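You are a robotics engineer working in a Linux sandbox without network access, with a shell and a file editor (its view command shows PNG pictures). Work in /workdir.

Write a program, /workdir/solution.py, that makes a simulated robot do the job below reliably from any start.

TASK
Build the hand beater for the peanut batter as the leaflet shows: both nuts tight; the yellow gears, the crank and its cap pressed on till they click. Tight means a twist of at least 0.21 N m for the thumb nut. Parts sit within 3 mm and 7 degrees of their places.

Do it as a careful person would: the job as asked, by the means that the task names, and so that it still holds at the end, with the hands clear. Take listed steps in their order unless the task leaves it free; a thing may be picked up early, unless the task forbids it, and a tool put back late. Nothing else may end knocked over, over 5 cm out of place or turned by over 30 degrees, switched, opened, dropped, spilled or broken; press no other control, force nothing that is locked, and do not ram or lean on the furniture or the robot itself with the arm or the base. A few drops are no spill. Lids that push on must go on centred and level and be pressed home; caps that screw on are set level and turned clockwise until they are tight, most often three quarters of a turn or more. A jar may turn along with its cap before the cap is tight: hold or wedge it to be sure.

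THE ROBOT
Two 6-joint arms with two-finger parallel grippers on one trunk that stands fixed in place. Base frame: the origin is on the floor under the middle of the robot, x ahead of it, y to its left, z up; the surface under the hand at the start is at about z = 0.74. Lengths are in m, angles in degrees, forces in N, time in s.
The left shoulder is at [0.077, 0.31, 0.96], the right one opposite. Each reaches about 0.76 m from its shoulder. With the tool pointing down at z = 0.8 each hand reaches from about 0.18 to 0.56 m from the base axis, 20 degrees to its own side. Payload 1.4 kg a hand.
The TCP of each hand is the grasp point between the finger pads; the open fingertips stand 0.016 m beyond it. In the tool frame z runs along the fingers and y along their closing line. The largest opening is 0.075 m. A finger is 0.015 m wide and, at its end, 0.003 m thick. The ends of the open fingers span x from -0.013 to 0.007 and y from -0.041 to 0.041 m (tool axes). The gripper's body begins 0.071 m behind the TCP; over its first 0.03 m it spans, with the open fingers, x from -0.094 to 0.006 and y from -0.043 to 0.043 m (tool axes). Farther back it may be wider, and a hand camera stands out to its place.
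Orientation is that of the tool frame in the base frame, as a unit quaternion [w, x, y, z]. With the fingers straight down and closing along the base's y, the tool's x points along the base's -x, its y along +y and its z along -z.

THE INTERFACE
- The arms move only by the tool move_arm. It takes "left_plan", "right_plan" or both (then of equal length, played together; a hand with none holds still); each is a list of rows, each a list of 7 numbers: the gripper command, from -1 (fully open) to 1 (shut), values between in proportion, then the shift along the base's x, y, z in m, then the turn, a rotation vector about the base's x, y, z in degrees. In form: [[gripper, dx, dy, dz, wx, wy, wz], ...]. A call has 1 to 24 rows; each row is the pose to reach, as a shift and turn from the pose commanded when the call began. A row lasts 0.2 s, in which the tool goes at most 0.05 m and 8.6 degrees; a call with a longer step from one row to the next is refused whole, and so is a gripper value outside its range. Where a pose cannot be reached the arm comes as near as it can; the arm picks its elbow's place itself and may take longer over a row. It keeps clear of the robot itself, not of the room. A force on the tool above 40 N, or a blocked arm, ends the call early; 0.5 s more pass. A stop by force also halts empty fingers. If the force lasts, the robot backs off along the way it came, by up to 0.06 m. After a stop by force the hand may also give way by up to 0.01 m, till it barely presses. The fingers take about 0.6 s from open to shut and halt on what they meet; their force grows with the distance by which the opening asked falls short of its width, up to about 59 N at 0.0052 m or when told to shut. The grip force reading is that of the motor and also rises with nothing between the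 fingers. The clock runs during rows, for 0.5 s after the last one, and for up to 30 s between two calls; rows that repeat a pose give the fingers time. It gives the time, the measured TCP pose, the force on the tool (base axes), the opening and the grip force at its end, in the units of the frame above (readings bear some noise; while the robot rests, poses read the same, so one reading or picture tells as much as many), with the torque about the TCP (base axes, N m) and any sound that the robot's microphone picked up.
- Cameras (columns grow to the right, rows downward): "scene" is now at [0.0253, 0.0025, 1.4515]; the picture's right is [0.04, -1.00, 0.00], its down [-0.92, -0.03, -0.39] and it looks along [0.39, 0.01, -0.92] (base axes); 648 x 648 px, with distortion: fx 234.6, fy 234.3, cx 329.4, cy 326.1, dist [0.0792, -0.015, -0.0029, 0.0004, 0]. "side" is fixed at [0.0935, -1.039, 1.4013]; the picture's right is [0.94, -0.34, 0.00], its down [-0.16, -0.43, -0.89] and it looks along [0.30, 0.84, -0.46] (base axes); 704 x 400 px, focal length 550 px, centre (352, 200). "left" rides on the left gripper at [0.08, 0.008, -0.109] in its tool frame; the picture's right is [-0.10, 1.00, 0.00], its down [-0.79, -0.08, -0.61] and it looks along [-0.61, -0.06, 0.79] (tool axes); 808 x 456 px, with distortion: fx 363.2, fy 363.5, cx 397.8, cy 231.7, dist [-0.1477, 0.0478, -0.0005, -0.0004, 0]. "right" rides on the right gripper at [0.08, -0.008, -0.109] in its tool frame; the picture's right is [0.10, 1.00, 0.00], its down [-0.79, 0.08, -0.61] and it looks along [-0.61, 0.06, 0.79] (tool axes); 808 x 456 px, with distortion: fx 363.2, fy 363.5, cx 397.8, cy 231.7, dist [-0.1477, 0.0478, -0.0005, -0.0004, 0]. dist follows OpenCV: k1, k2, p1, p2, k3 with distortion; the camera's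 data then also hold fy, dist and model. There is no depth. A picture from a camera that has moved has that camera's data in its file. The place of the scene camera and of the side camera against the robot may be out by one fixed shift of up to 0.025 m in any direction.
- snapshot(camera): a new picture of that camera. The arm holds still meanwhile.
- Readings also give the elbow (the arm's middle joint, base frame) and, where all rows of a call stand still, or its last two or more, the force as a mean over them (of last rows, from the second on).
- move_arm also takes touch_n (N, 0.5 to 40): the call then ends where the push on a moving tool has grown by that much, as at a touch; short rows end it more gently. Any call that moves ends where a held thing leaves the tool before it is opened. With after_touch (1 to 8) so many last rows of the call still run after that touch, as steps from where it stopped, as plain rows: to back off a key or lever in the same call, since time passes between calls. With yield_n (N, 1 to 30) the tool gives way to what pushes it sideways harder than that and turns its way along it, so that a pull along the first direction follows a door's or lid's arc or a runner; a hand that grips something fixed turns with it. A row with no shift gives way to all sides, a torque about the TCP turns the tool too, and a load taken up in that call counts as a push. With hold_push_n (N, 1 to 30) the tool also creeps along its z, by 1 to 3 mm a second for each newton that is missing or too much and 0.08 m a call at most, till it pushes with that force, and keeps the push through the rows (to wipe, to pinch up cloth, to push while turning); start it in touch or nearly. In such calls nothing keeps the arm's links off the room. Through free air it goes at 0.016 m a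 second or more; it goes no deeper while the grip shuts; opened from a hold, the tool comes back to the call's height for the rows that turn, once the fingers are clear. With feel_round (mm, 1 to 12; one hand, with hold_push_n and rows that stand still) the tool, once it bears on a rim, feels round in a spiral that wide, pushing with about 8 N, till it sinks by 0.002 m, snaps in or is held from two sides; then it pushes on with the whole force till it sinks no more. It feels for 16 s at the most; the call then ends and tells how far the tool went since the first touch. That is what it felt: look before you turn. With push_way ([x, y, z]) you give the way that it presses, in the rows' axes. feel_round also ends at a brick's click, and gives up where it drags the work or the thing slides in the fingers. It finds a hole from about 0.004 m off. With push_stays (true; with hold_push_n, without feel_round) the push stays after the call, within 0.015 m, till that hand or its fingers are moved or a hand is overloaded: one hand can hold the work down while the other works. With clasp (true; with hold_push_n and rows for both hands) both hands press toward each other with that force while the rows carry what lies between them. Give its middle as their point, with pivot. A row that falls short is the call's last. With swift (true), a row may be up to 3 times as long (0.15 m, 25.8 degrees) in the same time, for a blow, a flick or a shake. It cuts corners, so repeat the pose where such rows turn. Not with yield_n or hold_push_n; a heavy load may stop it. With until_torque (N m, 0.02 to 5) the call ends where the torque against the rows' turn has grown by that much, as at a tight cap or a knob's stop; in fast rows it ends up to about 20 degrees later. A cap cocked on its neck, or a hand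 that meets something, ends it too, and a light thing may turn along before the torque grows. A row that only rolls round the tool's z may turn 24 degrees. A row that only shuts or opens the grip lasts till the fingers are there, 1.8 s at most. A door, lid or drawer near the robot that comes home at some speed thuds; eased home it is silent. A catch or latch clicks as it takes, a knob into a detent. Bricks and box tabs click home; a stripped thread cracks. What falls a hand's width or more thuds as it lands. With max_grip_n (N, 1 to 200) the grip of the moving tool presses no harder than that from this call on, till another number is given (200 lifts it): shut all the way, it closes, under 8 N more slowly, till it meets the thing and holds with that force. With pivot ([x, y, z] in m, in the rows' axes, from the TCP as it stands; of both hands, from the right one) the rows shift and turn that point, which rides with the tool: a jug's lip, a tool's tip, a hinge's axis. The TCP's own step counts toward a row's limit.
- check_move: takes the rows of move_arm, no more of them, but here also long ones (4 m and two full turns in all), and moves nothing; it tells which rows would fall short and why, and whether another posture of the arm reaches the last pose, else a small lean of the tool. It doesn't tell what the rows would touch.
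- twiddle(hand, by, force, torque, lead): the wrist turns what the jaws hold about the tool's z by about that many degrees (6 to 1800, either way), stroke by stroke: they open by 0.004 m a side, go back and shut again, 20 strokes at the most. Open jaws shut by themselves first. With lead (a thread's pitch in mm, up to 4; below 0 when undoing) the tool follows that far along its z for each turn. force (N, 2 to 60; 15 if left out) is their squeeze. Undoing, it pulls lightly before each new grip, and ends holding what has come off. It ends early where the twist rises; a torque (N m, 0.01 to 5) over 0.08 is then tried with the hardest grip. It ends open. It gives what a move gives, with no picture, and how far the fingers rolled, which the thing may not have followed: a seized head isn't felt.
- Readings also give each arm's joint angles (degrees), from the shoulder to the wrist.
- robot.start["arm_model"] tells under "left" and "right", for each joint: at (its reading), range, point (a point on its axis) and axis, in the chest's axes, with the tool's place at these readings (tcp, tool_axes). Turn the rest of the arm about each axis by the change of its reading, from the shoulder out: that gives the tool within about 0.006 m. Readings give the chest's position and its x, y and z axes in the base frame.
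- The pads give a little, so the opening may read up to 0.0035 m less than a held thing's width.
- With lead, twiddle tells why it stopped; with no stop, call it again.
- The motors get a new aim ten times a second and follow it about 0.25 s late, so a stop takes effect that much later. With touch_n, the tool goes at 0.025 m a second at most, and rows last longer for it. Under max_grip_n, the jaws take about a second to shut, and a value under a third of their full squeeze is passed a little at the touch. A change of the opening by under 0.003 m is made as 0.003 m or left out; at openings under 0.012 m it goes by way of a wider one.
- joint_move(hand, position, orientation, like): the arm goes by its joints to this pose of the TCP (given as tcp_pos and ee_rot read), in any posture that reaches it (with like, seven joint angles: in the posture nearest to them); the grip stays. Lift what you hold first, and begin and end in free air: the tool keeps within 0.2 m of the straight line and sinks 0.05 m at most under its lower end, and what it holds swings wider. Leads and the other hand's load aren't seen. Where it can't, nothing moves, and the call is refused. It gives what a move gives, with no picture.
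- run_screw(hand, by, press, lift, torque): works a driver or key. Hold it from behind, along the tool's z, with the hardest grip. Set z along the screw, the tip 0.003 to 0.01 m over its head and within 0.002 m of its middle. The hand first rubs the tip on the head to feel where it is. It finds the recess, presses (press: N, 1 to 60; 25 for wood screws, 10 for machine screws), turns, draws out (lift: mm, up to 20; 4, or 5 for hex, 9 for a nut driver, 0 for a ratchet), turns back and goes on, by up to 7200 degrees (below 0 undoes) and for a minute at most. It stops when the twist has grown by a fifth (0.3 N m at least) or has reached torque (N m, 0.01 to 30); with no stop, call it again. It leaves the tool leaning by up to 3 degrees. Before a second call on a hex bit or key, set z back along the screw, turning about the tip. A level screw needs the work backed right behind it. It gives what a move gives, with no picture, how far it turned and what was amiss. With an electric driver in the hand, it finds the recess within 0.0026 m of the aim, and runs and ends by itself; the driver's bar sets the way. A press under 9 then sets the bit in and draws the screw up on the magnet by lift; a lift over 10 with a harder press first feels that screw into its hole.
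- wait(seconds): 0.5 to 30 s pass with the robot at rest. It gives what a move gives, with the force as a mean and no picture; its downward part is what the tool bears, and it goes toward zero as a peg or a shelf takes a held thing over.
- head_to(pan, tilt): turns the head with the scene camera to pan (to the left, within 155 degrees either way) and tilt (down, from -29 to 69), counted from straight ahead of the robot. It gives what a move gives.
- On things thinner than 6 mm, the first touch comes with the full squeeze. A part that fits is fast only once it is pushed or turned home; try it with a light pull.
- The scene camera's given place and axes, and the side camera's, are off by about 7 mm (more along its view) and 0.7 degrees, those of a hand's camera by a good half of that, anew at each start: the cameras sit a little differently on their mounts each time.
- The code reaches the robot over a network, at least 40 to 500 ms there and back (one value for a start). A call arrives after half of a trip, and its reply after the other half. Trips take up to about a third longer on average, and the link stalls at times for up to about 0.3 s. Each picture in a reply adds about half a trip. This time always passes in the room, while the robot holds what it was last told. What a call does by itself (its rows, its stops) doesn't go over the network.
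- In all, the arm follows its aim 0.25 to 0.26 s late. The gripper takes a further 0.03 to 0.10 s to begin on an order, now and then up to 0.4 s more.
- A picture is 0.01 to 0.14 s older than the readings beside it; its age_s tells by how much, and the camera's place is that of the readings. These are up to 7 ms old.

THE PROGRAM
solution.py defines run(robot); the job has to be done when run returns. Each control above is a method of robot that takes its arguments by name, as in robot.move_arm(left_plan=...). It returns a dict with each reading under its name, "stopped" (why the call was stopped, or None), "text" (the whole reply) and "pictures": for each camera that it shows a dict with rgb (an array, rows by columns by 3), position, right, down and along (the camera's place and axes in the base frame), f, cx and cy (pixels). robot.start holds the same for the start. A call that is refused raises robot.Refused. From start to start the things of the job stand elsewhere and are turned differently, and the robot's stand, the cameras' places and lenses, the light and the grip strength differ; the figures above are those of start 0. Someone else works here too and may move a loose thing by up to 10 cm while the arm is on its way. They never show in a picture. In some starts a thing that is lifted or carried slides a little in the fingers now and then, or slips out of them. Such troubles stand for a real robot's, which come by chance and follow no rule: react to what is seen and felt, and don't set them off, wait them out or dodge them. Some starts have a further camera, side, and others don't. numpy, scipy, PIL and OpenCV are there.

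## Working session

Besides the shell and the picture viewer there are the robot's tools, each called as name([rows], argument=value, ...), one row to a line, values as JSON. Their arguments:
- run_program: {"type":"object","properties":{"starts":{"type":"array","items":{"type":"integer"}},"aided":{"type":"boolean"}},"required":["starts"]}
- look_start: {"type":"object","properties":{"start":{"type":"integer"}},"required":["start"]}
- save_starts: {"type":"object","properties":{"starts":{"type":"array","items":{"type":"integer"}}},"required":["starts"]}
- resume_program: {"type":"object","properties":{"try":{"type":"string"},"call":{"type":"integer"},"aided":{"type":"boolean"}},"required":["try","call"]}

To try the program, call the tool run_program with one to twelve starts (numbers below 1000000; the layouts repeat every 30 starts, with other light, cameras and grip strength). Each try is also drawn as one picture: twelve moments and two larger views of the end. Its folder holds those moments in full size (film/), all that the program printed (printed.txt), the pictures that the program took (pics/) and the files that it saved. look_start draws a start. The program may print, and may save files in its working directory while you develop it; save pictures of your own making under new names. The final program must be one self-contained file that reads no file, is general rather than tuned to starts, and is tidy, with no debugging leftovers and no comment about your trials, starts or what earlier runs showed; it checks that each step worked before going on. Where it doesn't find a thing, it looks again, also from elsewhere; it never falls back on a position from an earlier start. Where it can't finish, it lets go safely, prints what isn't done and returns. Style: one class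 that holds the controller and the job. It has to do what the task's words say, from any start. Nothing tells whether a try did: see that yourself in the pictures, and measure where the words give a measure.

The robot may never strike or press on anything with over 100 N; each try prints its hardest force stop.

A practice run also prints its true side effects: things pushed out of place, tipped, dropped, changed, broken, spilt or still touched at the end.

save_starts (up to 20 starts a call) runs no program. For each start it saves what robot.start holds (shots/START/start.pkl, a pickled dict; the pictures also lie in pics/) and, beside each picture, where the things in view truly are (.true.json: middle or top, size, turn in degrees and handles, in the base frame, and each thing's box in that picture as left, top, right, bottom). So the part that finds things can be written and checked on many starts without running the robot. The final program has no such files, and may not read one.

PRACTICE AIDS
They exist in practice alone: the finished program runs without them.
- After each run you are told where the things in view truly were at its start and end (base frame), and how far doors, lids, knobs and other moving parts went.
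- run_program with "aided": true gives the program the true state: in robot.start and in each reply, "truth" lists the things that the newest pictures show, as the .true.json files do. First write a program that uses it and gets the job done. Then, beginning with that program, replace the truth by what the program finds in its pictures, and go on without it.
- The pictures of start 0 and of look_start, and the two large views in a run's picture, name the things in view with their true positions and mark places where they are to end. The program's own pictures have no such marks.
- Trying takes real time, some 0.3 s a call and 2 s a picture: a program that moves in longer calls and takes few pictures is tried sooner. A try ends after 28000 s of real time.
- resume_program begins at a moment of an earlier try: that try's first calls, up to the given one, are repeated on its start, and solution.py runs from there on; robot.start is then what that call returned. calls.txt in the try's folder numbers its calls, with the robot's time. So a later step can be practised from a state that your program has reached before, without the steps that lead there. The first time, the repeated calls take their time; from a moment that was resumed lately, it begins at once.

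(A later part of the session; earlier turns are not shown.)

```bash
cd /workdir && wc -l src/*.py && cat src/j_job.py
```

```text
  107 src/a_math.py
  111 src/b_solids.py
  191 src/c_vision.py
   56 src/d_shapes.py
   76 src/e_arm.py
   44 src/f_parts.py
  160 src/g_model.py
  132 src/h_seeing.py
  128 src/i_motion.py
  350 src/j_job.py
 1355 total

    # ------------------------------------------------------------ taking and carrying

    def nearer_hand(self, place):
        return self.left if place[1, 3] > 0.02 else self.right

    def pick(self, hand, thing, slant, heading):
        spec = thing.spec

        def goal(up=0.0):
            place = self.place(thing) @ pose(UP * up)
            return grip_pose(spec, place, hand.side, snapped(heading, yaw_of(place), spec.flats), *slant)

        self.open_to(hand, spec.width + 18 * MM)
        self.travel(hand, goal(45 * MM))
        self.confirm(hand, thing)
        self.move(hand, goal(16 * MM), pace=0.3)
        self.confirm(hand, thing)
        self.settle(hand, goal(), 1.5, 1.5)
        self.confirm(hand, thing)
        if norm(gap(goal(), self.place(hand))[:3]) > 2.5 * MM:
            self.settle(hand, goal(), 1.5, 1.5)
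        if thing.home is None:
            thing.home = self.place(thing)
        miss = gap(inv(goal()) @ self.place(hand), np.eye(4)) * [1, 0, 1, 0, 1, 0]
        held = inv(goal() @ nudged(np.eye(4), miss)) @ self.place(thing)
        self.set_grip(hand, 0)
        self.check_hold(hand, thing)
        self.anchor(thing, hand, self.place(hand) @ held, spread(1.5, 2))
        places = [shifted(upright(self.place(thing)), UP * up) for up in (7 * MM, spec.lift + 10 * MM)]
        self.move(hand, *[self.carrying(thing, place) for place in places], pace=0.25)
        self.check_hold(hand, thing)
        self.look(hand, thing)
        self.report(thing, "held")  # DEV

    def holds(self, hand, thing):
        return hand.grip == 1 and max(thing.spec.width - 4.5 * MM, MM) < hand.opening < thing.spec.width + 4 * MM

    def check_hold(self, hand, thing):
        if not self.holds(hand, thing):
            raise RuntimeError(f"the {thing.kind} is not in the fingers")

    def watch(self, hand, target, work):
        """Sets a hand's camera to see the target from the side, clear of the other arm at its work."""
        worker, works = self.other(hand), [shifted(work, UP * up) for up in (-0.04, 0, 0.04)]
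        gripper = [body for place in works for body in self.gripper_at(worker, place, 0.04)]
        bones = np.vstack([skeleton(worker.arm, place) for place in works])
        square = heading_of(work) - hand.side * np.pi / 2
        choices = product(-hand.side * np.radians(np.arange(0, 76, 15)), np.arange(0.27, 0.46, 0.02))
        for heading, distance in sorted(choices, key=lambda pair: pair[1] + 0.15 * (pair[0] - square) ** 2):
            goal = self.viewpoint(hand, target, heading, 27 * DEG, distance)
            if (cdist(bones, skeleton(hand.arm, goal)).min() > 0.14 and self.reading_at(hand, goal)[1] > 0.11
                    and clearance(self.gripper_at(hand, goal, 0.075), gripper, 0.06) > 0.05):
                print("   watch", round(heading / DEG), round(distance, 2))  # DEV
                hand.grip = -1.0
                return self.travel(hand, goal)
        return self.park(hand)

    def target(self, thing):
        return self.place(thing.base) @ thing.seat

    def carrying(self, thing, place):
        """The pose of the hand that brings the thing in it to this place."""
        return place @ inv(self.place(thing)) @ self.place(thing.parent)

    def over(self, thing, up):
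        return self.carrying(thing, shifted(self.target(thing), UP * up))

    def off_seat(self, thing):
        return gap(self.place(thing), self.target(thing))

    def sight(self, hand, thing):
        """Sees with both hands' cameras how a carried thing sits in the fingers."""
        self.check_hold(hand, thing)
        self.loosen(thing, spread([1, 0.2, 1], [0.5, 2, 0.5]))
        self.look(hand, thing)
        self.look(self.other(hand), thing)
        self.report(thing)  # DEV

    def bring(self, hand, thing, base, seat, heading):
        """Carries a thing to just above where it meets its seat on the base."""
        spec = thing.spec
        yaw = yaw_of(self.place(thing)) + heading - heading_of(self.place(hand)) - yaw_of(self.place(base) @ seat)
        thing.base, thing.seat = base, seat @ level((0, 0, 0), snapped(yaw, 0, spec.period))
        clear = max(spec.entry + 14 * MM, spec.lift)
        self.travel(hand, self.over(thing, max(clear, TABLE + 0.16 - self.target(thing)[2, 3])))
        for up in (clear - 5 * MM, spec.entry + 5 * MM):
            self.sight(hand, thing)
            self.settle(hand, self.over(thing, up))

    # ------------------------------------------------------------ fitting parts together

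    def stir(self, hand, thing, up, radius, swing=0.0):
        """Rubs the thing round on what it rests on, and rocks it about the vertical."""
        aims = []
        for phase in np.radians(np.arange(0, 721, 45)):
            size = radius * min(1, phase / np.pi, 2 * (4 - phase / np.pi))
            step = level((size * np.cos(phase), size * np.sin(phase), up), swing * np.sin(phase / 2))
            aims.append(self.aim_for(hand, self.carrying(thing, self.target(thing) @ step), 2.5 * DOWN))
        self.glide(hand, aims, 0.5)
        self.report(thing, "stirred")  # DEV

    def enter(self, hand, thing):
        """Feels a part's hole onto its pin. Tells whether it sank."""
        touch = thing.spec.entry - 2 * MM
        self.glide(hand, [self.aim_for(hand, self.over(thing, touch), force * DOWN) for force in (0, 2.5)], 0.08)
        self.report(thing, "entry")  # DEV
        for radius in (2.5 * MM, 4.5 * MM):
            if self.off_seat(thing)[2] > touch - 2 * MM:
                self.stir(hand, thing, touch, radius)
        return self.off_seat(thing)[2] < touch - 2 * MM

    def set_down(self, hand, thing):
        """Lowers a part onto its seat, rocking it where it catches. Tells whether it got there."""
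        for rocked in (False, True):
            if rocked:
                self.stir(hand, thing, self.off_seat(thing)[2] - 2 * MM, 2.5 * MM, 10 * DEG * (thing.spec.period < 1))
            self.glide(hand, [self.aim_for(hand, self.over(thing, -3 * MM)),
                              self.aim_for(hand, self.over(thing, -MM), 1.5 * DOWN)], 0.12)
            self.report(thing, "down")  # DEV
            if self.off_seat(thing)[2] < np.clip(thing.spec.entry / 3.5, 3.5 * MM, 6.5 * MM):
                return True
        return False

    def lower(self, hand, thing):
        spec = thing.spec
        for _ in range(4):
            if (not spec.snug or self.enter(hand, thing)) and self.set_down(hand, thing):
                return
            self.bear(hand, self.over(thing, spec.entry + 10 * MM), 0)
            self.sight(hand, thing)
            self.settle(hand, self.over(thing, spec.entry + 5 * MM))
        raise RuntimeError(f"the {thing.kind} does not go on")

    def centre(self, hand, thing):
        """Holds a loosely fitting part just above its seat, in the middle of its play."""
        for _ in range(4):
            self.settle(hand, self.over(thing, MM), 0.6, 1.3)
            self.sight(hand, thing)
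            if norm(self.off_seat(thing)[:2]) < 0.8 * MM and self.off_seat(thing)[2] < 3 * MM:
                return

    def press(self, hand, thing):
        """Presses a held part, ever harder, until it clicks."""
        for force in (9, 14, 19, 24, 28, 32):
            self.check_hold(hand, thing)
            self.bear(hand, self.over(thing, 0), force, 0.3)
            self.report(thing, force)  # DEV
            if thing.fast:
                break
        self.bear(hand, self.over(thing, 0), 2.5, 0.25)
        if not thing.fast:
            raise RuntimeError(f"the {thing.kind} does not click")

    def release(self, hand, thing):
        place, rest = self.place(thing), self.place(hand)
        self.open_to(hand, thing.spec.width + 10 * MM)
        self.glide(hand, [self.aim_for(hand, shifted(rest, UP * up * MM)) for up in (-2, 0, 1, 2, 40)], 0.3)
        self.anchor(thing, thing.base, place, spread(1.5, [1, 1, 4]))

    def sits(self, part, grace=0.0):
        off = self.off_seat(part)
        return norm(off[:2]) < part.spec.play + grace and abs(off[2]) < 3 * MM + grace and norm(off[3:5]) < 6 * DEG

    def inspect(self, thing):
        """Sees with both hands' cameras whether a part sits right, and whether others have jumped from
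        their seats. What is out of place counts as loose again."""
        parts = [thing] + [part for part in self.family(self.stand) if part is not thing and self.lies_free(part)]
        views, shares = [], []
        for hand in self.hands:
            views.append(self.look(hand, *parts))
            shares.append([part.seen for part in parts])
        for part, worst, best in zip(parts, np.fmin(*shares), np.fmax(*shares)):
            if worst < 0.3 or best < 0.4 or not self.sits(part):
                best = self.relocate(views, part)
            self.report(part, f"free {best:.2f}") if part is thing or best < 0.4 or not self.sits(part) else 0  # DEV
            if part is thing and best < 0.22:
                self.forget(part)
            elif not self.sits(part, MM * (part is not thing)):
                self.anchor(part, None, self.place(part), spread(1, 2))
        astray = [part.kind for part in parts if part.parent is None]
        if astray:
            raise RuntimeError("out of place: " + ", ".join(astray))

    def mount(self, name, seat):
        thing = self.find(name)
        spec, hand = thing.spec, self.nearer_hand(self.place(thing) if thing.home is None else thing.home)
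        slant, taking, setting = self.plan(hand, thing, self.place(self.stand) @ seat)
        if norm(gap(self.place(thing), self.place(self.stand))[:2]) < 0.12:
            self.park(self.other(hand))
        self.pick(hand, thing, slant, taking)
        place = shifted(self.place(self.stand) @ seat, UP * spec.entry)
        self.watch(self.other(hand), place[:3, 3], grip_pose(spec, place, hand.side, setting, *slant))
        self.bring(hand, thing, self.stand, seat, setting)
        self.lower(hand, thing)
        if spec.clicks and not thing.fast:
            self.press(hand, thing)
        if not spec.snug:
            self.centre(hand, thing)
        self.release(hand, thing)
        self.inspect(thing)

    def mounted(self, name, seat=np.eye(4)):
        """The part of this kind that sits at this place along the stand, if any."""
        return next((thing for thing in self.family(self.stand)
                     if thing.kind == name and abs(thing.seat[0, 3] - seat[0, 3]) < MM), None)

    def lies_free(self, part):
        """Whether a mounted part can still jump out of its seat."""
        if part.kind == "whisk":
            return not self.mounted("yellow gear", part.seat)
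        return part.kind == "bowl" or part.kind == "yellow gear" and not self.mounted("bridge")

    def shove(self):
        """Pushes the bowl, where the deck already covers it, back to the middle with shut fingers."""
        bowl = self.find("bowl")
        place, seat = upright(self.place(bowl)), self.target(bowl)
        way = gap(place, seat)[:3] * [1, 1, 0] / norm(gap(place, seat)[:2])
        rim, _, height = bowl.pieces[0].corners.max(0)

        def beside(hand, heading, lean, place, room):
            goal = tool_pose(place[:3, 3] + way * 0.08 + UP * (height - 4 * MM), heading, lean) @ pose(-PAD)
            tips = np.vstack([apply(inv(place) @ there, pieces[0].spots)
                              for pieces, there in self.gripper_at(hand, goal, 0)[1:]])
            return shifted(goal, way * (rim + room - norm(tips[tips[:, 2] < height, :2], axis=1).min()))

        def stroke(hand, heading, lean):
            ends = beside(hand, heading, lean, place, 10 * MM), beside(hand, heading, lean, seat, -0.7 * MM)
            rating = sum(self.ease(hand, end, 0, 0, bowl) - (heading - bearing(hand, end)) ** 2 / 9 for end in ends)
            return rating - lean / 2, hand, *ends

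        rating, hand, begin, end = max((stroke(hand, -hand.side * heading, lean) for hand, heading, lean
                                        in product(self.hands, HEADINGS, LEANS)), key=lambda entry: entry[0])
        print("   shove", hand.name, heading_of(end) / DEG, 180 - tilt_of(end) / DEG, rating, way)  # DEV
        if rating < 0:
            raise RuntimeError("there is no room to push the bowl")
        self.watch(self.other(hand), seat[:3, 3] + UP * height, end)
        self.open_to(hand, 0)
        self.travel(hand, shifted(begin, UP * 30 * MM))
        self.look(self.other(hand), bowl)
        self.look(hand, bowl)
        self.move(hand, begin, shifted(end, way * 2 * MM), pace=0.15)
        self.look(hand)
        self.settle(hand, end, 1)
        self.move(hand, shifted(end, way * 10 * MM), shifted(end, way * 10 * MM + UP * 40 * MM), pace=0.3)
        self.anchor(bowl, self.stand, seat, spread([6, 6, 2], 3))
        self.inspect(bowl)

    def screw(self, nut):
        """Turns a nut down its post, stroke by stroke, until it withstands a firm twist."""
        hand = self.nearer_hand(self.target(nut))
        self.park(self.other(hand))

        def grip(heading, up=0.0):
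            return grip_pose(nut.spec, shifted(self.target(nut), UP * (up - 5 * MM)), hand.side, heading, 30 * DEG)

        def turn(headings, pace, **options):
            reply = self.glide(hand, [self.aim_for(hand, grip(heading)) for heading in headings], pace, **options)
            print(f"  >{self.robot.n} turn", reply[hand.name + "_ft_torque"][2], round(gap(hand.local, hand.aim)[5] / DEG, 1), reply["stopped"])  # DEV
            return reply["stopped"], reply[hand.name + "_ft_torque"][2]

        sweep = [heading for heading in bearing(hand, self.target(nut)) + np.radians(np.arange(67.5, -68, -22.5))
                 if self.reading_at(hand, grip(heading, 8 * MM))[1] > 4.5 * DEG]
        if len(sweep) < 3:
            raise RuntimeError("the nut is out of reach")
        sweep = sweep[:len(sweep) - 1 + len(sweep) % 2]
        print("   sweep", hand.name, np.degrees(sweep).round())  # DEV
        self.open_to(hand, 40 * MM)
        self.travel(hand, grip(sweep[len(sweep) // 2], 35 * MM))
        self.confirm(hand, nut)
        self.settle(hand, grip(sweep[len(sweep) // 2]), 2)
        stalled = False
        for stroke in range(60):
            self.move(hand, grip(sweep[0]), pace=2)
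            if stalled or stroke % 5 == 0:
                self.loosen(nut, spread([0.2, 0.2, 2.5], [0.3, 0.3, 10]))
                self.look(hand, self.stand, nut)
                self.report(nut, f"nut {nut.seen:.2f}")  # DEV
            self.set_grip(hand, 0)
            self.check_hold(hand, nut)
            tries = np.radians([4, 6, 8, 11, 15, 20, 27, 35, 45])
            if stalled and any(turn([sweep[0] - angle], 0.5)[1] > 1.2 * TIGHT for angle in tries):
                nut.fast = self.off_seat(nut)[2] < 1.5 * MM - THREAD
                break
            stopped, twist = turn(sweep[1 + stalled:], 1.5, until_torque=TIGHT)
            stalled = bool(stopped) or twist > 0.7 * TIGHT
            self.set_grip(hand, 40 * MM)
        self.set_grip(hand, 40 * MM)
        self.move(hand, shifted(self.place(hand), UP * 30 * MM), pace=0.3)
        if not nut.fast:
            raise RuntimeError("the nut does not come tight on the bridge")

    # ------------------------------------------------------------ the job

    def chores(self):
        """What is left to do, in the leaflet's order."""
        chores = []
        for name, spec in PARTS.items():
            for seat in spec.seats:
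                thing = self.mounted(name, seat)
                if thing is None and name == "bowl" and self.mounted("deck"):
                    chores.append(("centre the bowl", self.shove))
                elif thing is None:
                    chores.append((f"fit a {name}", partial(self.mount, name, seat)))
                elif name == "nut" and not thing.fast:
                    chores.append(("tighten a nut", partial(self.screw, thing)))
        return chores

    def free_hands(self):
        """Puts what a hand still holds back where it came from, and lets go."""
        for hand in self.hands:
            for thing in self.family(hand)[1:]:
                if self.holds(hand, thing):
                    self.move(hand, shifted(self.place(hand), UP * 25 * MM), pace=0.25)
                    self.bring(hand, thing, None, thing.home, bearing(hand, thing.home))
                    self.set_down(hand, thing)
                    self.release(hand, thing)
                else:
                    self.forget(thing)
            if hand.grip == 1:
                self.set_grip(hand, hand.opening + 16 * MM)

    def attempt(self, *steps):
        """Takes steps until one fails. Tells whether all worked."""
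        try:
            for step in steps:
                step()
            self.checkpoint(str(len(self.chores()))) if len(steps) > 1 else 0  # DEV
        except (RuntimeError, ValueError, LookupError, self.robot.Refused) as trouble:
            print("Setback:", trouble)
            print(traceback.format_exc()[-600:]) if type(trouble) not in (RuntimeError, LookupError) else 0  # DEV
            self.checkpoint("setback")  # DEV
            self.patience -= 6 if isinstance(trouble, LookupError) else 1
            return False
        return True

    def build(self):
        for hand in self.hands:
            self.accept(self.fit(self.view_from(hand, self.robot.start["pictures"].get(hand.name)), hand.fingers))
        self.work()  # DEV
    def work(self):  # DEV
        while self.chores() and self.patience > 0:
            self.attempt(self.free_hands, self.chores()[0][1])
        for _ in range(3):
            if self.attempt(self.free_hands):
                break
        for hand in self.hands:
            self.attempt(partial(self.park, hand))
        left = [words for words, _ in self.chores()]
        print("Not done: " + ", ".join(left) if left else "The beater is built.")
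```

```bash
cd /workdir && grep -nE "plan bridge" runs/025_start86/out.txt | head -2; awk '/plan bridge/{c++} c>=1 && c<3' runs/025_start86/out.txt | cut -c1-200 | head -120
```

```text
407:   plan bridge right -2.05 [ 45. -17.  91. 112.]
455:   plan bridge right -2.11 [ 45. -17.  95. 112.]
   plan bridge right -2.05 [ 45. -17.  91. 112.]
   #272 r 16r d[23.6 -267.9 -77.4 2.7 -16.8 39.6] z827.4 F[0 1 1] T[-0.02 0.06 -0.06] o46.1/0 lag[-0.9 0.2 4.0 0.0 -0.2 -0.1] {'swift': False} 
   #273 fit right 0.61/0.61 sta60 blu52 yel50 yel37 dec74 bow63 sle57 whi66
  >273 confirm 0.77 true-est [-12.6 -10.4 -0.1] yaw -90.0/-89 tilt 0 z [8 46] 
   #274 r 4r d[0.9 -2.1 -29.8 -0.1 0.3 -0.2] z798.2 F[-1 -0 1] T[-0.03 0.04 0.00] o46.1/0 lag[0.0 1.4 4.7 0.0 -0.1 0.1] {'swift': False} 
   #275 fit right 0.58/0.58 sta62 blu59 yel51 dec63 bow62 sle54 whi78
  >275 confirm 0.67 true-est [-12.5 -10.3 -0.1] yaw -90.0/-90 tilt 0 z [8 46] 
   #276 r 5r d[-0.5 -1.4 -17.0 -0.0 0.1 -0.2] z780.8 F[1 -0 0] T[-0.04 0.06 -0.04] o46.1/0 lag[0.7 1.0 4.3 -0.0 -0.2 0.4] {'swift': False} 
   #277 r 2r d[-0.6 -0.1 -0.3 0.0 0.0 -0.2] z777.3 F[0 -0 0] T[0.00 0.03 0.02] o46.1/0 lag[-1.0 1.2 1.1 0.1 -0.1 0.2] {'swift': False} 
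   #278 r 2r d[0.3 -0.3 1.1 -0.0 0.0 -0.0] z777.7 F[1 -0 -3] T[0.00 -0.09 -0.03] o46.1/0 lag[-1.1 1.0 0.4 0.1 -0.3 0.2] {'swift': False} 
   #279 r 2r d[0.3 -0.2 1.0 -0.0 0.1 -0.0] z777.3 F[0 1 -0] T[-0.02 -0.05 -0.02] o46.1/0 lag[-1.7 1.1 -1.0 0.2 -0.2 0.3] {'swift': False} 
   #280 r 2r d[0.4 -0.1 1.1 -0.0 0.0 -0.1] z777.3 F[-0 0 -1] T[-0.01 -0.05 0.01] o46.1/0 lag[-2.3 1.4 -2.1 0.1 -0.1 0.2] {'swift': False} 
   #281 r 2r d[0.4 0.3 1.1 -0.0 -0.0 0.1] z778.2 F[-1 0 -1] T[0.04 -0.06 0.03] o46.1/0 lag[-2.6 1.1 -2.4 0.2 0.0 0.2] {'swift': False} 
   #282 r 2r d[0.5 -0.3 0.8 -0.0 -0.1 -0.0] z778.7 F[-0 -1 0] T[0.02 0.01 0.03] o46.1/0 lag[-2.9 0.8 -2.6 0.2 0.1 0.2] {'swift': False} 
   #283 fit right 0.52/0.53 sta60 blu48 yel50 dec57 bow60 sle59 whi54
  >283 confirm 0.55 true-est [-12.5 -9.9 -0.1] yaw -90.0/-90 tilt 0 z [8 46] 
   #284 r 2r d[0.0 0.0 0.0 0.0 0.0 0.0] z780.4 F[-1 -0 -1] T[-0.06 -0.01 0.02] o27.9/50 lag[-2.1 0.6 -0.9 0.2 0.4 0.1]  
   #285 r 5r d[0.2 -0.3 25.8 -0.0 0.0 -0.1] z798.1 F[1 0 -3] T[0.07 -0.04 0.01] o27.9/50 lag[-6.9 0.6 -9.1 0.2 1.4 0.1] {'swift': False} 
   #286 fit right 0.55/0.56 sta64 bri54 blu56 yel54 dec63 bow66 sle41 whi63
  >286 held bridge [0.8 0.6 0.9 0.2 -0.1 -0.1] true-est [-12.2 -9.3 -0.4] yaw -90.0/-90 tilt 1 z [25 63] 
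   watch 0 0.33
   #287 l 9r d[-40.5 -117.4 35.2 -1.0 0.5 45.5] z1003.0 F[-1 2 -0] T[-0.01 -0.01 0.01] o74.8/0 lag[-0.0 1.2 -0.7 -0.2 -0.3 -0.1] {'swift': False} 
   #288 r 18r d[-11.1 259.2 130.2 0.7 -2.4 21.5] z921.6 F[0 1 0] T[-0.03 -0.03 -0.01] o0.0/39 lag[0.0 0.0 0.0 0.0 0.0 0.0] {'swift': False} {'stopped': 'stopped in row 5 (right hand): the held thing l
Setback: the bridge is not in the fingers
== CK setback call 289 clock 512.6 pics 112
  > forget bridge true-est [-6.9 -9.7 -147.0] yaw -85.0/-90 tilt 85 z [5 36] 
   #290 r 2r d[0.0 0.0 0.0 0.0 0.0 0.0] z921.7 F[-0 1 -0] T[0.01 0.01 -0.03] o16.0/0 lag[-0.1 0.2 0.1 0.0 0.0 0.0]  
   #291 l 17r d[-108.7 353.3 -25.9 8.9 20.1 -40.2] z976.7 F[-1 -2 -1] T[0.02 0.03 0.01] o74.8/0 lag[-0.4 -0.4 -1.1 -0.5 -0.1 0.2] {'swift': False} 
   #292 r 17r d[-294.6 -214.1 57.1 -15.9 24.9 -51.2] z977.5 F[0 -0 -2] T[-0.01 -0.04 -0.01] o74.5/0 lag[0.9 0.9 -1.2 0.4 0.2 0.0] {'swift': False} 
   #293 fit scene 0.69/0.70 sta67
   #294 fit left 0.55/0.56 sta51 blu38 yel35 yel36 dec56 bow70 sle54 whi41
   #295 fit right 0.63/0.63 sta60 blu49 yel42 dec71 sle60 whi54
   tried bridge right 0.60 0.31 [531 -180 748] true-est [0.6 -10.7 -6.0] yaw -85.0/-85 tilt  cpu119
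   tried bridge right 0.38 0.28 [537 -246 748] true-est [-4.9 55.5 -6.1] yaw -85.0/-85 tilt  cpu119
   tried bridge right 0.38 0.22 [527 -139 748] true-est [5.3 -52.4 -6.0] yaw -85.0/-84 tilt  cpu119
   near bridge 1 0.05 [ 0.06 82.    0.06 58.  ] [-3. -1.  0. -1.  0.  2.]
   near bridge 2 0.0 [nan  0. nan  0.] [-503.  -73. -790.  119.  -70.  -36.]
   #296 l 13r d[25.3 -273.5 0.2 -1.1 -0.9 40.4] z977.0 F[0 1 -2] T[-0.01 -0.02 -0.03] o74.8/0 lag[1.1 0.9 -1.0 -0.5 -0.4 -0.1] {'swift': False} 
   #297 r 13r d[27.3 253.4 -3.9 -5.9 -0.4 -40.2] z974.6 F[1 -1 0] T[0.02 0.03 0.02] o74.5/0 lag[-0.0 -1.0 -0.1 0.2 0.3 0.2] {'swift': False} 
   #298 fit scene 0.45/0.43 sta70 tra25
   #299 fit left 0.56/0.55 sta58 blu44 yel33 yel48 dec69 bow65 sle44 whi31 whi29
   #300 fit right 0.61/0.60 sta61 blu39 yel32 yel43 dec71 bow70 sle56 whi40 whi34
   tried bridge right 0.67 0.40 [532 -183 748] true-est [-0.4 -8.0 -6.1] yaw -85.0/-85 tilt  cpu128
   #301 l 9r d[-17.2 155.8 -0.1 0.8 0.5 -12.2] z977.2 F[-1 -2 -1] T[-0.01 0.01 0.07] o74.8/0 lag[1.7 1.7 -0.7 -0.1 -0.2 0.1] {'swift': False} 
   #302 r 9r d[-24.8 -144.7 -0.0 2.8 1.5 12.0] z976.5 F[1 -0 1] T[-0.04 -0.03 -0.08] o74.5/0 lag[3.0 -1.5 1.8 -0.6 -0.2 -0.7] {'swift': False} 
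   #303 fit scene 0.69/0.69 sta67
   #304 fit left 0.57/0.57 sta59 yel32 dec70 bow68 sle38 whi18 bri29
   #305 fit right 0.61/0.60 sta63 blu48 yel32 yel40 dec74 bow71 sle58 sle70 whi51 whi48
   plan bridge right -2.11 [ 45. -17.  95. 112.]
   #306 r 18r d[284.5 103.7 -147.6 14.8 -30.3 84.2] z830.3 F[1 -0 -1] T[-0.06 0.02 -0.06] o45.6/0 lag[0.1 -1.8 3.2 -0.2 -0.2 -0.1] {'swift': False} 
   #307 fit right 0.54/0.54 sta62 blu53 yel49 yel46 dec74 bow65 sle60 whi66 bri21
  >307 confirm 0.21 true-est [-9.1 -11.4 -6.1] yaw -85.0/-82 tilt 85 z [5 36] 
  > forget bridge true-est [-9.1 -11.4 -6.1] yaw -85.0/-82 tilt 85 z [5 36] 
Setback: the bridge is no longer where it was seen
== CK setback call 308 clock 561.0 pics 122
   #309 l 7r d[104.1 -38.6 -0.2 -0.4 -0.2 -7.8] z977.0 F[-2 0 -2] T[-0.02 0.00 0.02] o74.8/0 lag[-2.1 3.1 -0.7 -0.0 -0.2 0.6] {'swift': False} 
   #310 r 21r d[-178.8 -69.2 144.5 -16.4 29.0 -75.6] z971.3 F[1 -0 -0] T[0.02 0.01 0.01] o74.5/0 lag[1.0 0.4 -0.3 0.1 0.1 0.2] {'swift': False} 
   #311 fit scene 0.66/0.67 sta67
   #312 fit left 0.60/0.60 sta65 blu39 yel45 dec68 bow66 sle40 whi30 whi19
   #313 fit right 0.61/0.61 sta61 blu45 yel34 yel45 dec69 bow66 sle45 sle67 whi38 whi35
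   tried bridge right 0.78 0.42 [538 -182 748] true-est [-6.1 -9.0 -5.8] yaw -85.0/-85 tilt  cpu138
   #314 l 11r d[-111.2 154.4 0.6 0.6 0.6 -20.8] z977.2 F[0 -1 -1] T[0.06 0.01 0.01] o74.8/0 lag[-1.0 0.3 -1.1 -0.2 -0.1 0.3] {'swift': False} 
   #315 r 11r d[-112.1 -141.5 4.3 3.5 -0.8 19.6] z975.3 F[0 2 -1] T[-0.03 0.00 -0.02] o74.5/0 lag[-0.8 -0.1 -0.5 -0.1 0.1 -0.1] {'swift': False} 
   #316 fit scene 0.68/0.70 sta67
   #317 fit left 0.56/0.56 sta51 blu38 yel33 yel39 dec55 bow69 sle54 whi40 bri22
   #318 fit right 0.58/0.57 sta58 blu47 yel47 dec70 sle64 whi54 bri22
   #319 l 13r d[25.1 -273.4 -0.2 -0.9 -0.5 40.4] z977.1 F[-1 2 -2] T[-0.03 -0.02 -0.02] o74.8/0 lag[0.1 1.0 -1.0 -0.4 -0.3 -0.0] {'swift': False} 
   #320 r 13r d[30.0 251.9 -3.3 -6.2 -0.4 -40.3] z972.2 F[-2 -2 -1] T[0.01 0.01 0.01] o74.5/0 lag[0.1 -0.8 -0.3 0.1 0.4 0.0] {'swift': False} 
   #321 fit scene 0.44/0.43 sta67 tra23
   #322 fit left 0.53/0.52 sta56 blu42 yel33 yel47 dec67 bow65 sle46 whi31 whi26
   #323 fit right 0.59/0.59 sta63 blu42 yel33 yel47 dec70 bow69 sle53 whi43 whi37
```

```bash
cd /workdir && cat src/f_parts.py src/i_motion.py src/h_seeing.py
```

```text
# ---------------------------------------------------------------- the things and their places

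def kind(rest=8, period=0, seats=(), entry=0, hold=(0, 0, 0), width=0, flats=0, lift=15, play=5,
         clicks=False, snug=True):
    """In mm and degrees. rest: the height of its foot as it lies ready. period, flats: its symmetry and
    that of its grip. seats: its places, along the stand and up. entry: how far above them it meets its
    mate. hold: where the pads go, ahead, inward and up from the foot. lift: the rise that frees it.
    play: how far aside it may be seen and still count as seated."""
    return Rec(rest=rest * MM, period=period * DEG, seats=[pose((x * MM, 0, z * MM)) for x, z in seats],
               entry=entry * MM, hold=np.array(hold) * MM, width=width * MM, flats=flats * DEG,
               lift=lift * MM, play=play * MM, clicks=clicks, snug=snug)


LANDMARKS = {"stand": kind(rest=0, period=180), "tray": kind(rest=0, period=180)}
PARTS = {
    "bowl": kind(seats=[(0, 12.2)], entry=6, hold=(0, 59, 50), width=4, lift=20, play=1.7, snug=False),
    "sleeve": kind(seats=[(80, 12.2), (-80, 12.2)], entry=125, hold=(0, 0, 57), width=18),
    "deck": kind(seats=[(0, 78)], entry=59, hold=(0, 0, 18), width=8, period=180, rest=18),
    "whisk": kind(seats=[(37.5, 86), (-37.5, 86)], entry=10, hold=(0, 0, 19), width=8, lift=72, rest=76, snug=False),
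    "yellow gear": kind(seats=[(-37.5, 96), (37.5, 96)], entry=12, hold=(0, 0, 21), width=16, period=30, clicks=True),
    "blue gear": kind(seats=[(0, 86)], entry=18, hold=(0, 0, 38), width=14, period=20),
    "bridge": kind(seats=[(0, 86)], entry=51, hold=(-10, 0, 32), width=28, period=180, flats=180),
    "nut": kind(seats=[(-80, 131), (80, 131)], entry=6, hold=(0, 0, 10.5), width=26, flats=45),
    "crank": kind(seats=[(0, 135)], entry=12, hold=(0, 0, 15), width=20.6, period=360, clicks=True),
    "cap": kind(seats=[(0, 152.7)], entry=7.6, hold=(0, 0, 9.5), width=20.6, clicks=True)}
KINDS = LANDMARKS | PARTS
SEARCH_ORDER = ("stand", "tray", "tray", "bridge", "blue gear", "yellow gear", "yellow gear", "deck", "bowl",
                "sleeve", "sleeve", "crank", "nut", "nut", "cap", "whisk", "whisk")
TABLE = 0.74
TRAY_FLOOR = 8 * MM
THREAD = 7 * MM
TIGHT = 0.3
WORK_AREA = np.array([[0.22, -0.6], [0.72, 0.6]])
HEADINGS = np.radians(np.arange(-30, 106, 15))
LEANS = np.radians([25, 30, 35, 40, 45, 52, 60])
PAD = np.array([-2, 0, 9]) * MM


def grip_pose(spec, place, side, heading, lean, roll=0.0):
    """The pose of the hand that holds a part at this place. It tips along with the part."""
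    point = place[:3, 3] + rot(UP * heading) @ (spec.hold * [1, -side, 1])
    return place @ inv(upright(place)) @ tool_pose(point, heading, lean, roll) @ pose(-PAD)

    # ------------------------------------------------------------ moving

    def reading_at(self, hand, goal):
        """What a hand reads when it truly is at the goal, and how freely the arm reaches that."""
        errors = self.state[hand.slots]
        joints, spare = inverse(hand.arm, nudged(goal, -hand.basis @ errors))
        return nudged(goal, -error_basis(hand.arm, joints) @ errors), spare

    def other(self, hand):
        return self.right if hand is self.left else self.left

    def play(self, hand, path, yields=3, **options):
        """Commands a row of poses. Where the other arm is in the way, that one yields."""
        for first in range(0, len(path), 24):
            aims = path[first:first + 24]
            rows = [[hand.grip, *(gap(aim, hand.aim) / spread(1000, 1)).tolist()] for aim in aims]
            reply = self.take_reading(self.robot.move_arm(**{hand.name + "_plan": rows}, **options))
            short = reply["stopped"] or any("out of reach" in key for key in reply)
            hand.aim = hand.local if short else aims[-1]
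            self.robot.tell(hand)  # DEV
            if any(word in (reply.get("heard") or "") for word in ("snap", "click")):
                for thing in self.family(hand)[1:]:
                    thing.fast = thing.spec.clicks
            other = self.other(hand)
            if "other arm" in reply["text"] and yields:
                self.play(other, [shifted(other.aim, [-0.02, other.side * 0.04, 0.01])] * 3, 0)
                return self.play(hand, between([hand.aim, *path[first + len(aims) - 1:]], 0.02, 5 * DEG), yields - 1)
            if short:
                break
        return reply

    def aim_for(self, hand, goal, push=np.zeros(6)):
        """The command under which the soft arm rests at the goal and bears there with this wrench."""
        read = self.reading_at(hand, goal)[0]
        if push.any():
            joints = inverse(hand.arm, read)[0]
            read = forward(hand.arm, joints + push @ forward(hand.arm, joints)[1] / STIFFNESS)[0]
        return nudged(read, -hand.lag)

    def glide(self, hand, aims, pace, **options):
        path = between([hand.aim] + aims, 0.035 * pace, 8 * DEG * pace)
        return self.play(hand, path + path[-1:], swift=pace > 1, **options)

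    def move(self, hand, *goals, pace=1.0):
        """Goes through free air, and learns how far the hand rests from its command."""
        goals = [self.within_reach(hand, goal, (6 if pace == 1 else 2) * DEG)
                 for goal in between([self.place(hand), *goals], 0.06, 20 * DEG)]
        reply = self.glide(hand, [self.aim_for(hand, goal) for goal in goals], pace)
        hand.lag = np.clip(0.6 * hand.lag + 0.4 * gap(hand.local, hand.aim), -spread(14, 3), spread(14, 3))
        return reply

    def bear(self, hand, goal, force, pace=0.15):
        """Goes to where the hand meets something, and presses down on it."""
        return self.glide(hand, [self.aim_for(hand, goal, force * DOWN)], pace)

    def settle(self, hand, goal, aside=1.3, height=4.0):
        """Creeps up to the goal until it rests within these millimetres of it, or nearly."""
        if norm(gap(goal, self.place(hand))[:2]) > 20 * MM:
            self.travel(hand, goal)
        for _ in range(7):
            self.move(hand, goal, pace=0.15)
            miss = gap(goal, self.place(hand))
            if norm(miss[:2]) < aside * MM and abs(miss[2]) < height * MM:
                return
        if norm(miss[:3]) > 7 * MM:
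            raise RuntimeError(f"the {hand.name} hand does not get to its place")

    def open_to(self, hand, opening):
        hand.grip = float(np.clip(1 - opening / 0.0375, -1, 1))

    def set_grip(self, hand, opening):
        self.open_to(hand, opening)
        return self.play(hand, [hand.aim] * 2)

    def within_reach(self, hand, goal, spare):
        """The goal, leant away from the shoulder as far as the arm needs it."""
        axis = rot(UP * bearing(hand, goal)) @ [0, -1, 0]
        for least, angle in product((spare, spare / 3), np.radians(np.arange(0, 45, 2))):
            leant = nudged(goal, np.r_[0, 0, 0, axis * angle])
            if self.reading_at(hand, leant)[1] > least:
                return leant
        return goal

    def corners(self, bodies):
        return np.vstack([apply(self.place(body), piece.corners) for body in bodies for piece in body.pieces])

    def travel(self, hand, goal):
        """Up, across above everything on the table, and down to the goal."""
        here = self.place(hand)
        riding = apply(inv(here), self.corners(self.family(hand) + hand.fingers))
        standing = [thing for thing in self.things if thing.parent not in self.hands]
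        height = max([TABLE + 0.137] + [self.corners([thing])[:, 2].max() for thing in standing]) + 0.03
        ends = [shifted(end, UP * max(0, height - apply(end, riding)[:, 2].min())) for end in (here, goal)]
        return self.move(hand, *ends, goal)

    def gripper_at(self, hand, place, opening):
        return [(hand.pieces, place)] + [(finger.pieces, place @ pose((0, way * opening / 2, 0)))
                                         for finger, way in zip(hand.fingers, (-hand.side, hand.side))]

    def ease(self, hand, goal, rise, opening, ignored):
        """At most 1: how freely a hand reaches a pose and rises from it, and how clear it stays."""
        spare = min(self.reading_at(hand, shifted(goal, UP * up))[1] for up in {0, rise})
        if spare < 0:
            return -9.0
        others = [(thing.pieces, self.place(thing)) for thing in self.things if thing is not ignored]
        room = clearance(self.gripper_at(hand, shifted(goal, UP * 4 * MM), opening), others, 8 * MM)
        return min(spare / (10 * DEG), 1) + (room - 8 * MM) / (12 * MM)

    def plan(self, hand, thing, seat):
        """The lean and roll of the hand, and its headings when it takes a part and when it sets it down."""
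        spec, place, plans = thing.spec, self.place(thing), []
        grid, rolls = -hand.side * HEADINGS, [0, -10, 10, -17, 17] if spec.flats > 1 else [0]
        for slant in product(LEANS, np.radians(rolls)):
            @cache
            def rating(setting, heading):
                where, rise = (seat, max(spec.entry + 8 * MM, spec.lift)) if setting else (place, spec.lift)
                goal = grip_pose(spec, where, hand.side, heading, *slant)
                opening = spec.width + (8 if setting else 16) * MM
                return self.ease(hand, goal, rise, opening, thing) - 0.5 * (heading - bearing(hand, goal)) ** 2

            for taking in {round(snapped(heading, yaw_of(place), spec.flats), 3) for heading in grid}:
                for heading in grid:
                    setting = snapped(heading, taking + yaw_of(seat) - yaw_of(place), spec.period)
                    rated = rating(False, taking) + rating(True, round(setting, 3) if spec.period > 1 else heading)
                    plans.append((rated - slant[0] - abs(slant[1]), slant, taking, setting))
        print("   plan", thing.kind, hand.name, round(max(plans)[0], 2), np.degrees(np.hstack(max(plans)[1:])).round())  # DEV
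        return max(plans)[1:]

    # ------------------------------------------------------------ looking and finding

    def family(self, thing):
        return [thing] + [other for other in self.things if other.parent is thing]

    def steady_view(self, hand, wanted):
        """A picture, with the model fitted to it. Where it fits badly, the arm is given time to come to rest."""
        drift = [(thing, spread([0.05, 0.05, 0], [0, 0, 0.03])) for thing in self.things]
        for pause in (0, 1, 2):
            if pause:
                self.take_reading(self.robot.wait(seconds=pause))
            view = self.view_from(hand)
            plain, jolted = (self.fit(view, wanted, drift + [(hand or self.head, spread(5, 1.2) * jolt)])
                             for jolt in (0, 1))
            if not (self.things and max(plain.share, jolted.share) < 0.36):
                break
        self.accept(jolted if jolted.share > plain.share + 0.03 else plain)
        self.note(plain, jolted)  # DEV
        return view

    def look(self, hand, *suspects):
        """Takes a picture and brings the model in line with it. The suspects may have moved a little."""
        wanted = [thing for thing in self.things if hand or thing.kind in LANDMARKS]
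        wanted += self.left.fingers + self.right.fingers if hand else []
        view = self.steady_view(hand, wanted) if wanted else self.view_from(hand)
        for thing in suspects:
            doubt = spread(4, 7) if thing.parent else spread([6, 6, 2], [0, 0, 7])
            plain, moved = (self.fit(view, self.family(thing), [(thing, doubt * size)]) for size in (0, 1))
            if moved.share > max(plain.share + 0.07, 0.35):
                print("  > shifted", thing.kind, round(plain.share, 2), round(moved.share, 2), (moved.state - self.state)[thing.slots] / spread(1, 1))  # DEV
                self.accept(moved)
        for thing in wanted:
            if thing.parent is None and thing is not self.stand and thing.seen >= 0:
                thing.support = min(thing.support + thing.seen - 0.25, 0.5)
                if thing.support < 0:
                    self.forget(thing)
        if self.stand in wanted and self.stand.seen < 0.2:
            self.locate([view], self.stand)
        return view

    def forget(self, thing):
        print("  > forget", thing.kind, self.truth(thing))  # DEV
        self.things = [other for other in self.things if other is not thing]
        thing.parent = thing.home = None

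    def confirm(self, hand, thing):
        self.loosen(thing, spread([2, 2, 0], [0, 0, 3]))
        self.look(hand, thing)
        print(f"  >{self.robot.n} confirm {thing.seen:.2f}", self.truth(thing))  # DEV
        if not thing.seen > 0.25:
            self.forget(thing)
            raise RuntimeError(f"the {thing.kind} is no longer where it was seen")

    def locate(self, views, thing):
        """Searches pictures for a thing, wherever it may stand. Tells whether it was found."""
        family, spec, guesses = self.family(thing), thing.spec, []
        shape = [(member.pieces, inv(self.place(thing)) @ self.place(member)) for member in family]
        trays = [(other.pieces, self.place(other)) for other in self.things if other.kind == "tray"]
        known = [(body.pieces, self.place(body)) for body in self.bodies()
                 if body not in family and (body.kind != "tray" or thing.kind == "tray")]
        for view in views:
            camera = self.place(view.camera)
            guesses += [(score, gap(place, camera)[:3], place, view)
                        for score, place in search(view, camera, shape, TABLE + spec.rest,
                                                   spec.period or spec.flats, known)]
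        before = thing.local, self.state.copy(), self.doubt.copy()
        for score, ray, place, view in sorted(guesses, key=lambda guess: 0.6 * norm(guess[1]) - guess[0]):
            astray = thing.kind in PARTS and cast(trays, place[:3, 3] + UP, -UP[None]).owner[0] < 0
            place = shifted(place, -TRAY_FLOOR * astray * ray / ray[2])
            self.anchor(thing, None, place, spread([30, 30, 3 if astray else 0.3], [0.05, 0.05, 10]))
            fitted = self.fit(view, family, widest=3.0 if thing.kind in PARTS else 7.0)
            self.tried(thing, fitted, score, view)  # DEV
            if fitted.share > max(0.38, 0.95 + 0.2 * astray - score):
                self.accept(fitted)
                return True
        thing.local, self.state, self.doubt = before
        return False

    def relocate(self, views, thing):
        """Searches for a part in its seat and near it, tipped or shifted to any side. Gives the share of
        its outline that is found at the best place."""
        seat, before, outcomes = self.target(thing), (self.state, self.doubt), []
        guesses = [(nudged(seat, np.r_[way * shift * MM + UP * 5 * MM, np.cross(UP, way) * tip * DEG]), 7, 0)
                   for way in around(np.eye(3)[0], 10) for shift, tip in ((0, 26), (13, 0), (30, 0))]
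        for place, doubt, favour in [(seat, 2, 0.05), (self.place(thing), 2, 0)] + guesses:
            self.state, self.doubt = (array.copy() for array in before)
            self.anchor(thing, thing.parent, place, spread([doubt, doubt, doubt / 3], doubt))
            fits = [self.accept(self.fit(view, [thing], widest=14.0)) for view in views * 2][len(views):]
            share = np.nansum([fit.share * fit.count for fit in fits]) / (sum(fit.count for fit in fits) + 10)
            outcomes.append((share + favour, share, self.place(thing)))
            print("   near", thing.kind, len(outcomes), round(share, 2), np.array([(f.share, f.count) for f in fits]).ravel(), (self.off_seat(thing) / spread(1, 1)).round()) if share > 0.33 or doubt == 2 else 0  # DEV
        self.state, self.doubt = before
        _, share, place = max(outcomes, key=lambda outcome: outcome[0])
        self.anchor(thing, thing.parent, place, spread(1, 2))
        return share

    def viewpoint(self, hand, target, heading, slope, distance):
        """The pose from which a hand's camera looks down at the target, past the fingers."""
        turn = tool_pose((0, 0, 0), heading, 69 * DEG - slope)
        eye = target - distance * rot(UP * heading) @ [np.cos(slope), 0, -np.sin(slope)]
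        return shifted(turn, eye - apply(turn, MOUNTS[hand.name][:3, 3]))

    def park(self, hand, ahead=0.42, aside=0.28, heading=12):
        """Takes an empty hand out of the way, to where it overlooks its side of the table."""
        hand.grip = -1.0
        target = [ahead, hand.side * aside, TABLE]
        self.travel(hand, self.viewpoint(hand, target, -hand.side * heading * DEG, 47 * DEG, 0.42))

    def survey(self):
        """Looks for all that is missing, each time from other places."""
        lookout = next(self.lookouts)
        for hand in self.hands:
            self.park(hand, *lookout)
        for cameras, kinds in (([None], LANDMARKS), (self.hands, KINDS)):
            views = [self.look(camera) for camera in cameras]
            for thing in self.kit:
                if thing.kind not in kinds or thing in self.things:
                    continue
                if self.locate(views, thing) or thing.base and self.relocate(views, thing) > 0.4:
                    thing.support = 0.1
                    self.things.append(thing)

    def find(self, name):
        """A loose thing of this kind that was seen from two places; the highest and nearest first."""
        for _ in range(7):
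            found = [thing for thing in self.things
                     if thing.kind == name and thing.parent is None and thing.support > 0.2]
            if found and self.stand in self.things:
                return min(found, key=lambda thing: self.place(thing)[:3, 3] @ [1, 0, -10])
            self.survey()
        raise LookupError(f"the {name} is nowhere to be seen")
```

```bash
cd /workdir && for s in 60 61 62 63 64 65 66 67 68 69 77; do echo "== $s"; grep -E "Setback|built|Not done|held thing" runs/025_start$s/out.txt | cut -c1-220; done; echo; grep -l "held thing" runs/*/out.txt; grep -h "held thing" runs/0[12]*/out.txt | cut -c1-250
```

```text
== 60
The beater is built.
== 61
   #116 r 18r d[-76.1 267.1 127.3 0.6 -0.9 4.6] z905.3 F[-0 0 -1] T[-0.03 0.00 0.02] o0.0/40 lag[0.0 0.0 0.0 0.0 0.0 0.0] {'swift': False} {'stopped': 'stopped in row 5 (right hand): the held thing left the tool; the com
Setback: the deck is not in the fingers
The beater is built.
== 62
The beater is built.
== 63
The beater is built.
== 64
Setback: the bowl is no longer where it was seen
The beater is built.
== 65
Setback: the bowl is no longer where it was seen
The beater is built.
== 66
Setback: the bowl is no longer where it was seen
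The beater is built.
== 67
The beater is built.
== 68
The beater is built.
== 69
The beater is built.
== 77
The beater is built.

runs/017_start1/out.txt
runs/017_start2/out.txt
runs/017_start6/out.txt
runs/025_start61/out.txt
runs/025_start86/out.txt
   #542 r 13r d[-5.8 8.3 0.6 0.0 0.8 -135.1] z899.7 F[-2 -0 0] T[-0.02 -0.03 -0.01] o0.0/40 lag[0.0 0.0 0.0 0.0 0.0 0.0] {'swift': True} {'stopped': 'stopped in row 9 (right hand): the held thing left the tool; the commanded pose is now the measured 
   #536 r 13r d[0.9 8.5 1.6 -2.5 -2.5 -135.2] z894.7 F[1 0 -2] T[0.00 -0.02 -0.04] o0.0/12 lag[0.0 0.0 0.0 0.0 0.0 0.0] {'swift': True} {'stopped': 'stopped in row 12 (right hand): the held thing left the tool; the commanded pose is now the measured 
   #561 r 13r d[1.5 8.0 1.4 -3.8 -0.6 -135.2] z896.1 F[2 0 -0] T[0.06 -0.07 0.02] o0.0/39 lag[0.0 0.0 0.0 0.0 0.0 0.0] {'swift': True} {'stopped': 'stopped in row 9 (right hand): the held thing left the tool; the commanded pose is now the measured on
   #411 l 13r d[1.4 10.2 0.1 4.4 -2.5 -135.2] z898.4 F[-1 0 0] T[-0.11 -0.02 -0.01] o0.0/39 lag[0.0 0.0 0.0 0.0 0.0 0.0] {'swift': True} {'stopped': 'stopped in row 12 (left hand): the held thing left the tool; the commanded pose is now the measured 
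   #555 r 13r d[-8.9 3.2 2.3 0.0 -2.6 -135.6] z897.4 F[-1 -1 0] T[0.05 -0.04 0.03] o0.0/39 lag[0.0 0.0 0.0 0.0 0.0 0.0] {'swift': True} {'stopped': 'stopped in row 8 (right hand): the held thing left the tool; the commanded pose is now the measured o
   #116 r 18r d[-76.1 267.1 127.3 0.6 -0.9 4.6] z905.3 F[-0 0 -1] T[-0.03 0.00 0.02] o0.0/40 lag[0.0 0.0 0.0 0.0 0.0 0.0] {'swift': False} {'stopped': 'stopped in row 5 (right hand): the held thing left the tool; the commanded pose is now the measure
   #288 r 18r d[-11.1 259.2 130.2 0.7 -2.4 21.5] z921.6 F[0 1 0] T[-0.03 -0.03 -0.01] o0.0/39 lag[0.0 0.0 0.0 0.0 0.0 0.0] {'swift': False} {'stopped': 'stopped in row 5 (right hand): the held thing left the tool; the commanded pose is now the measur
```

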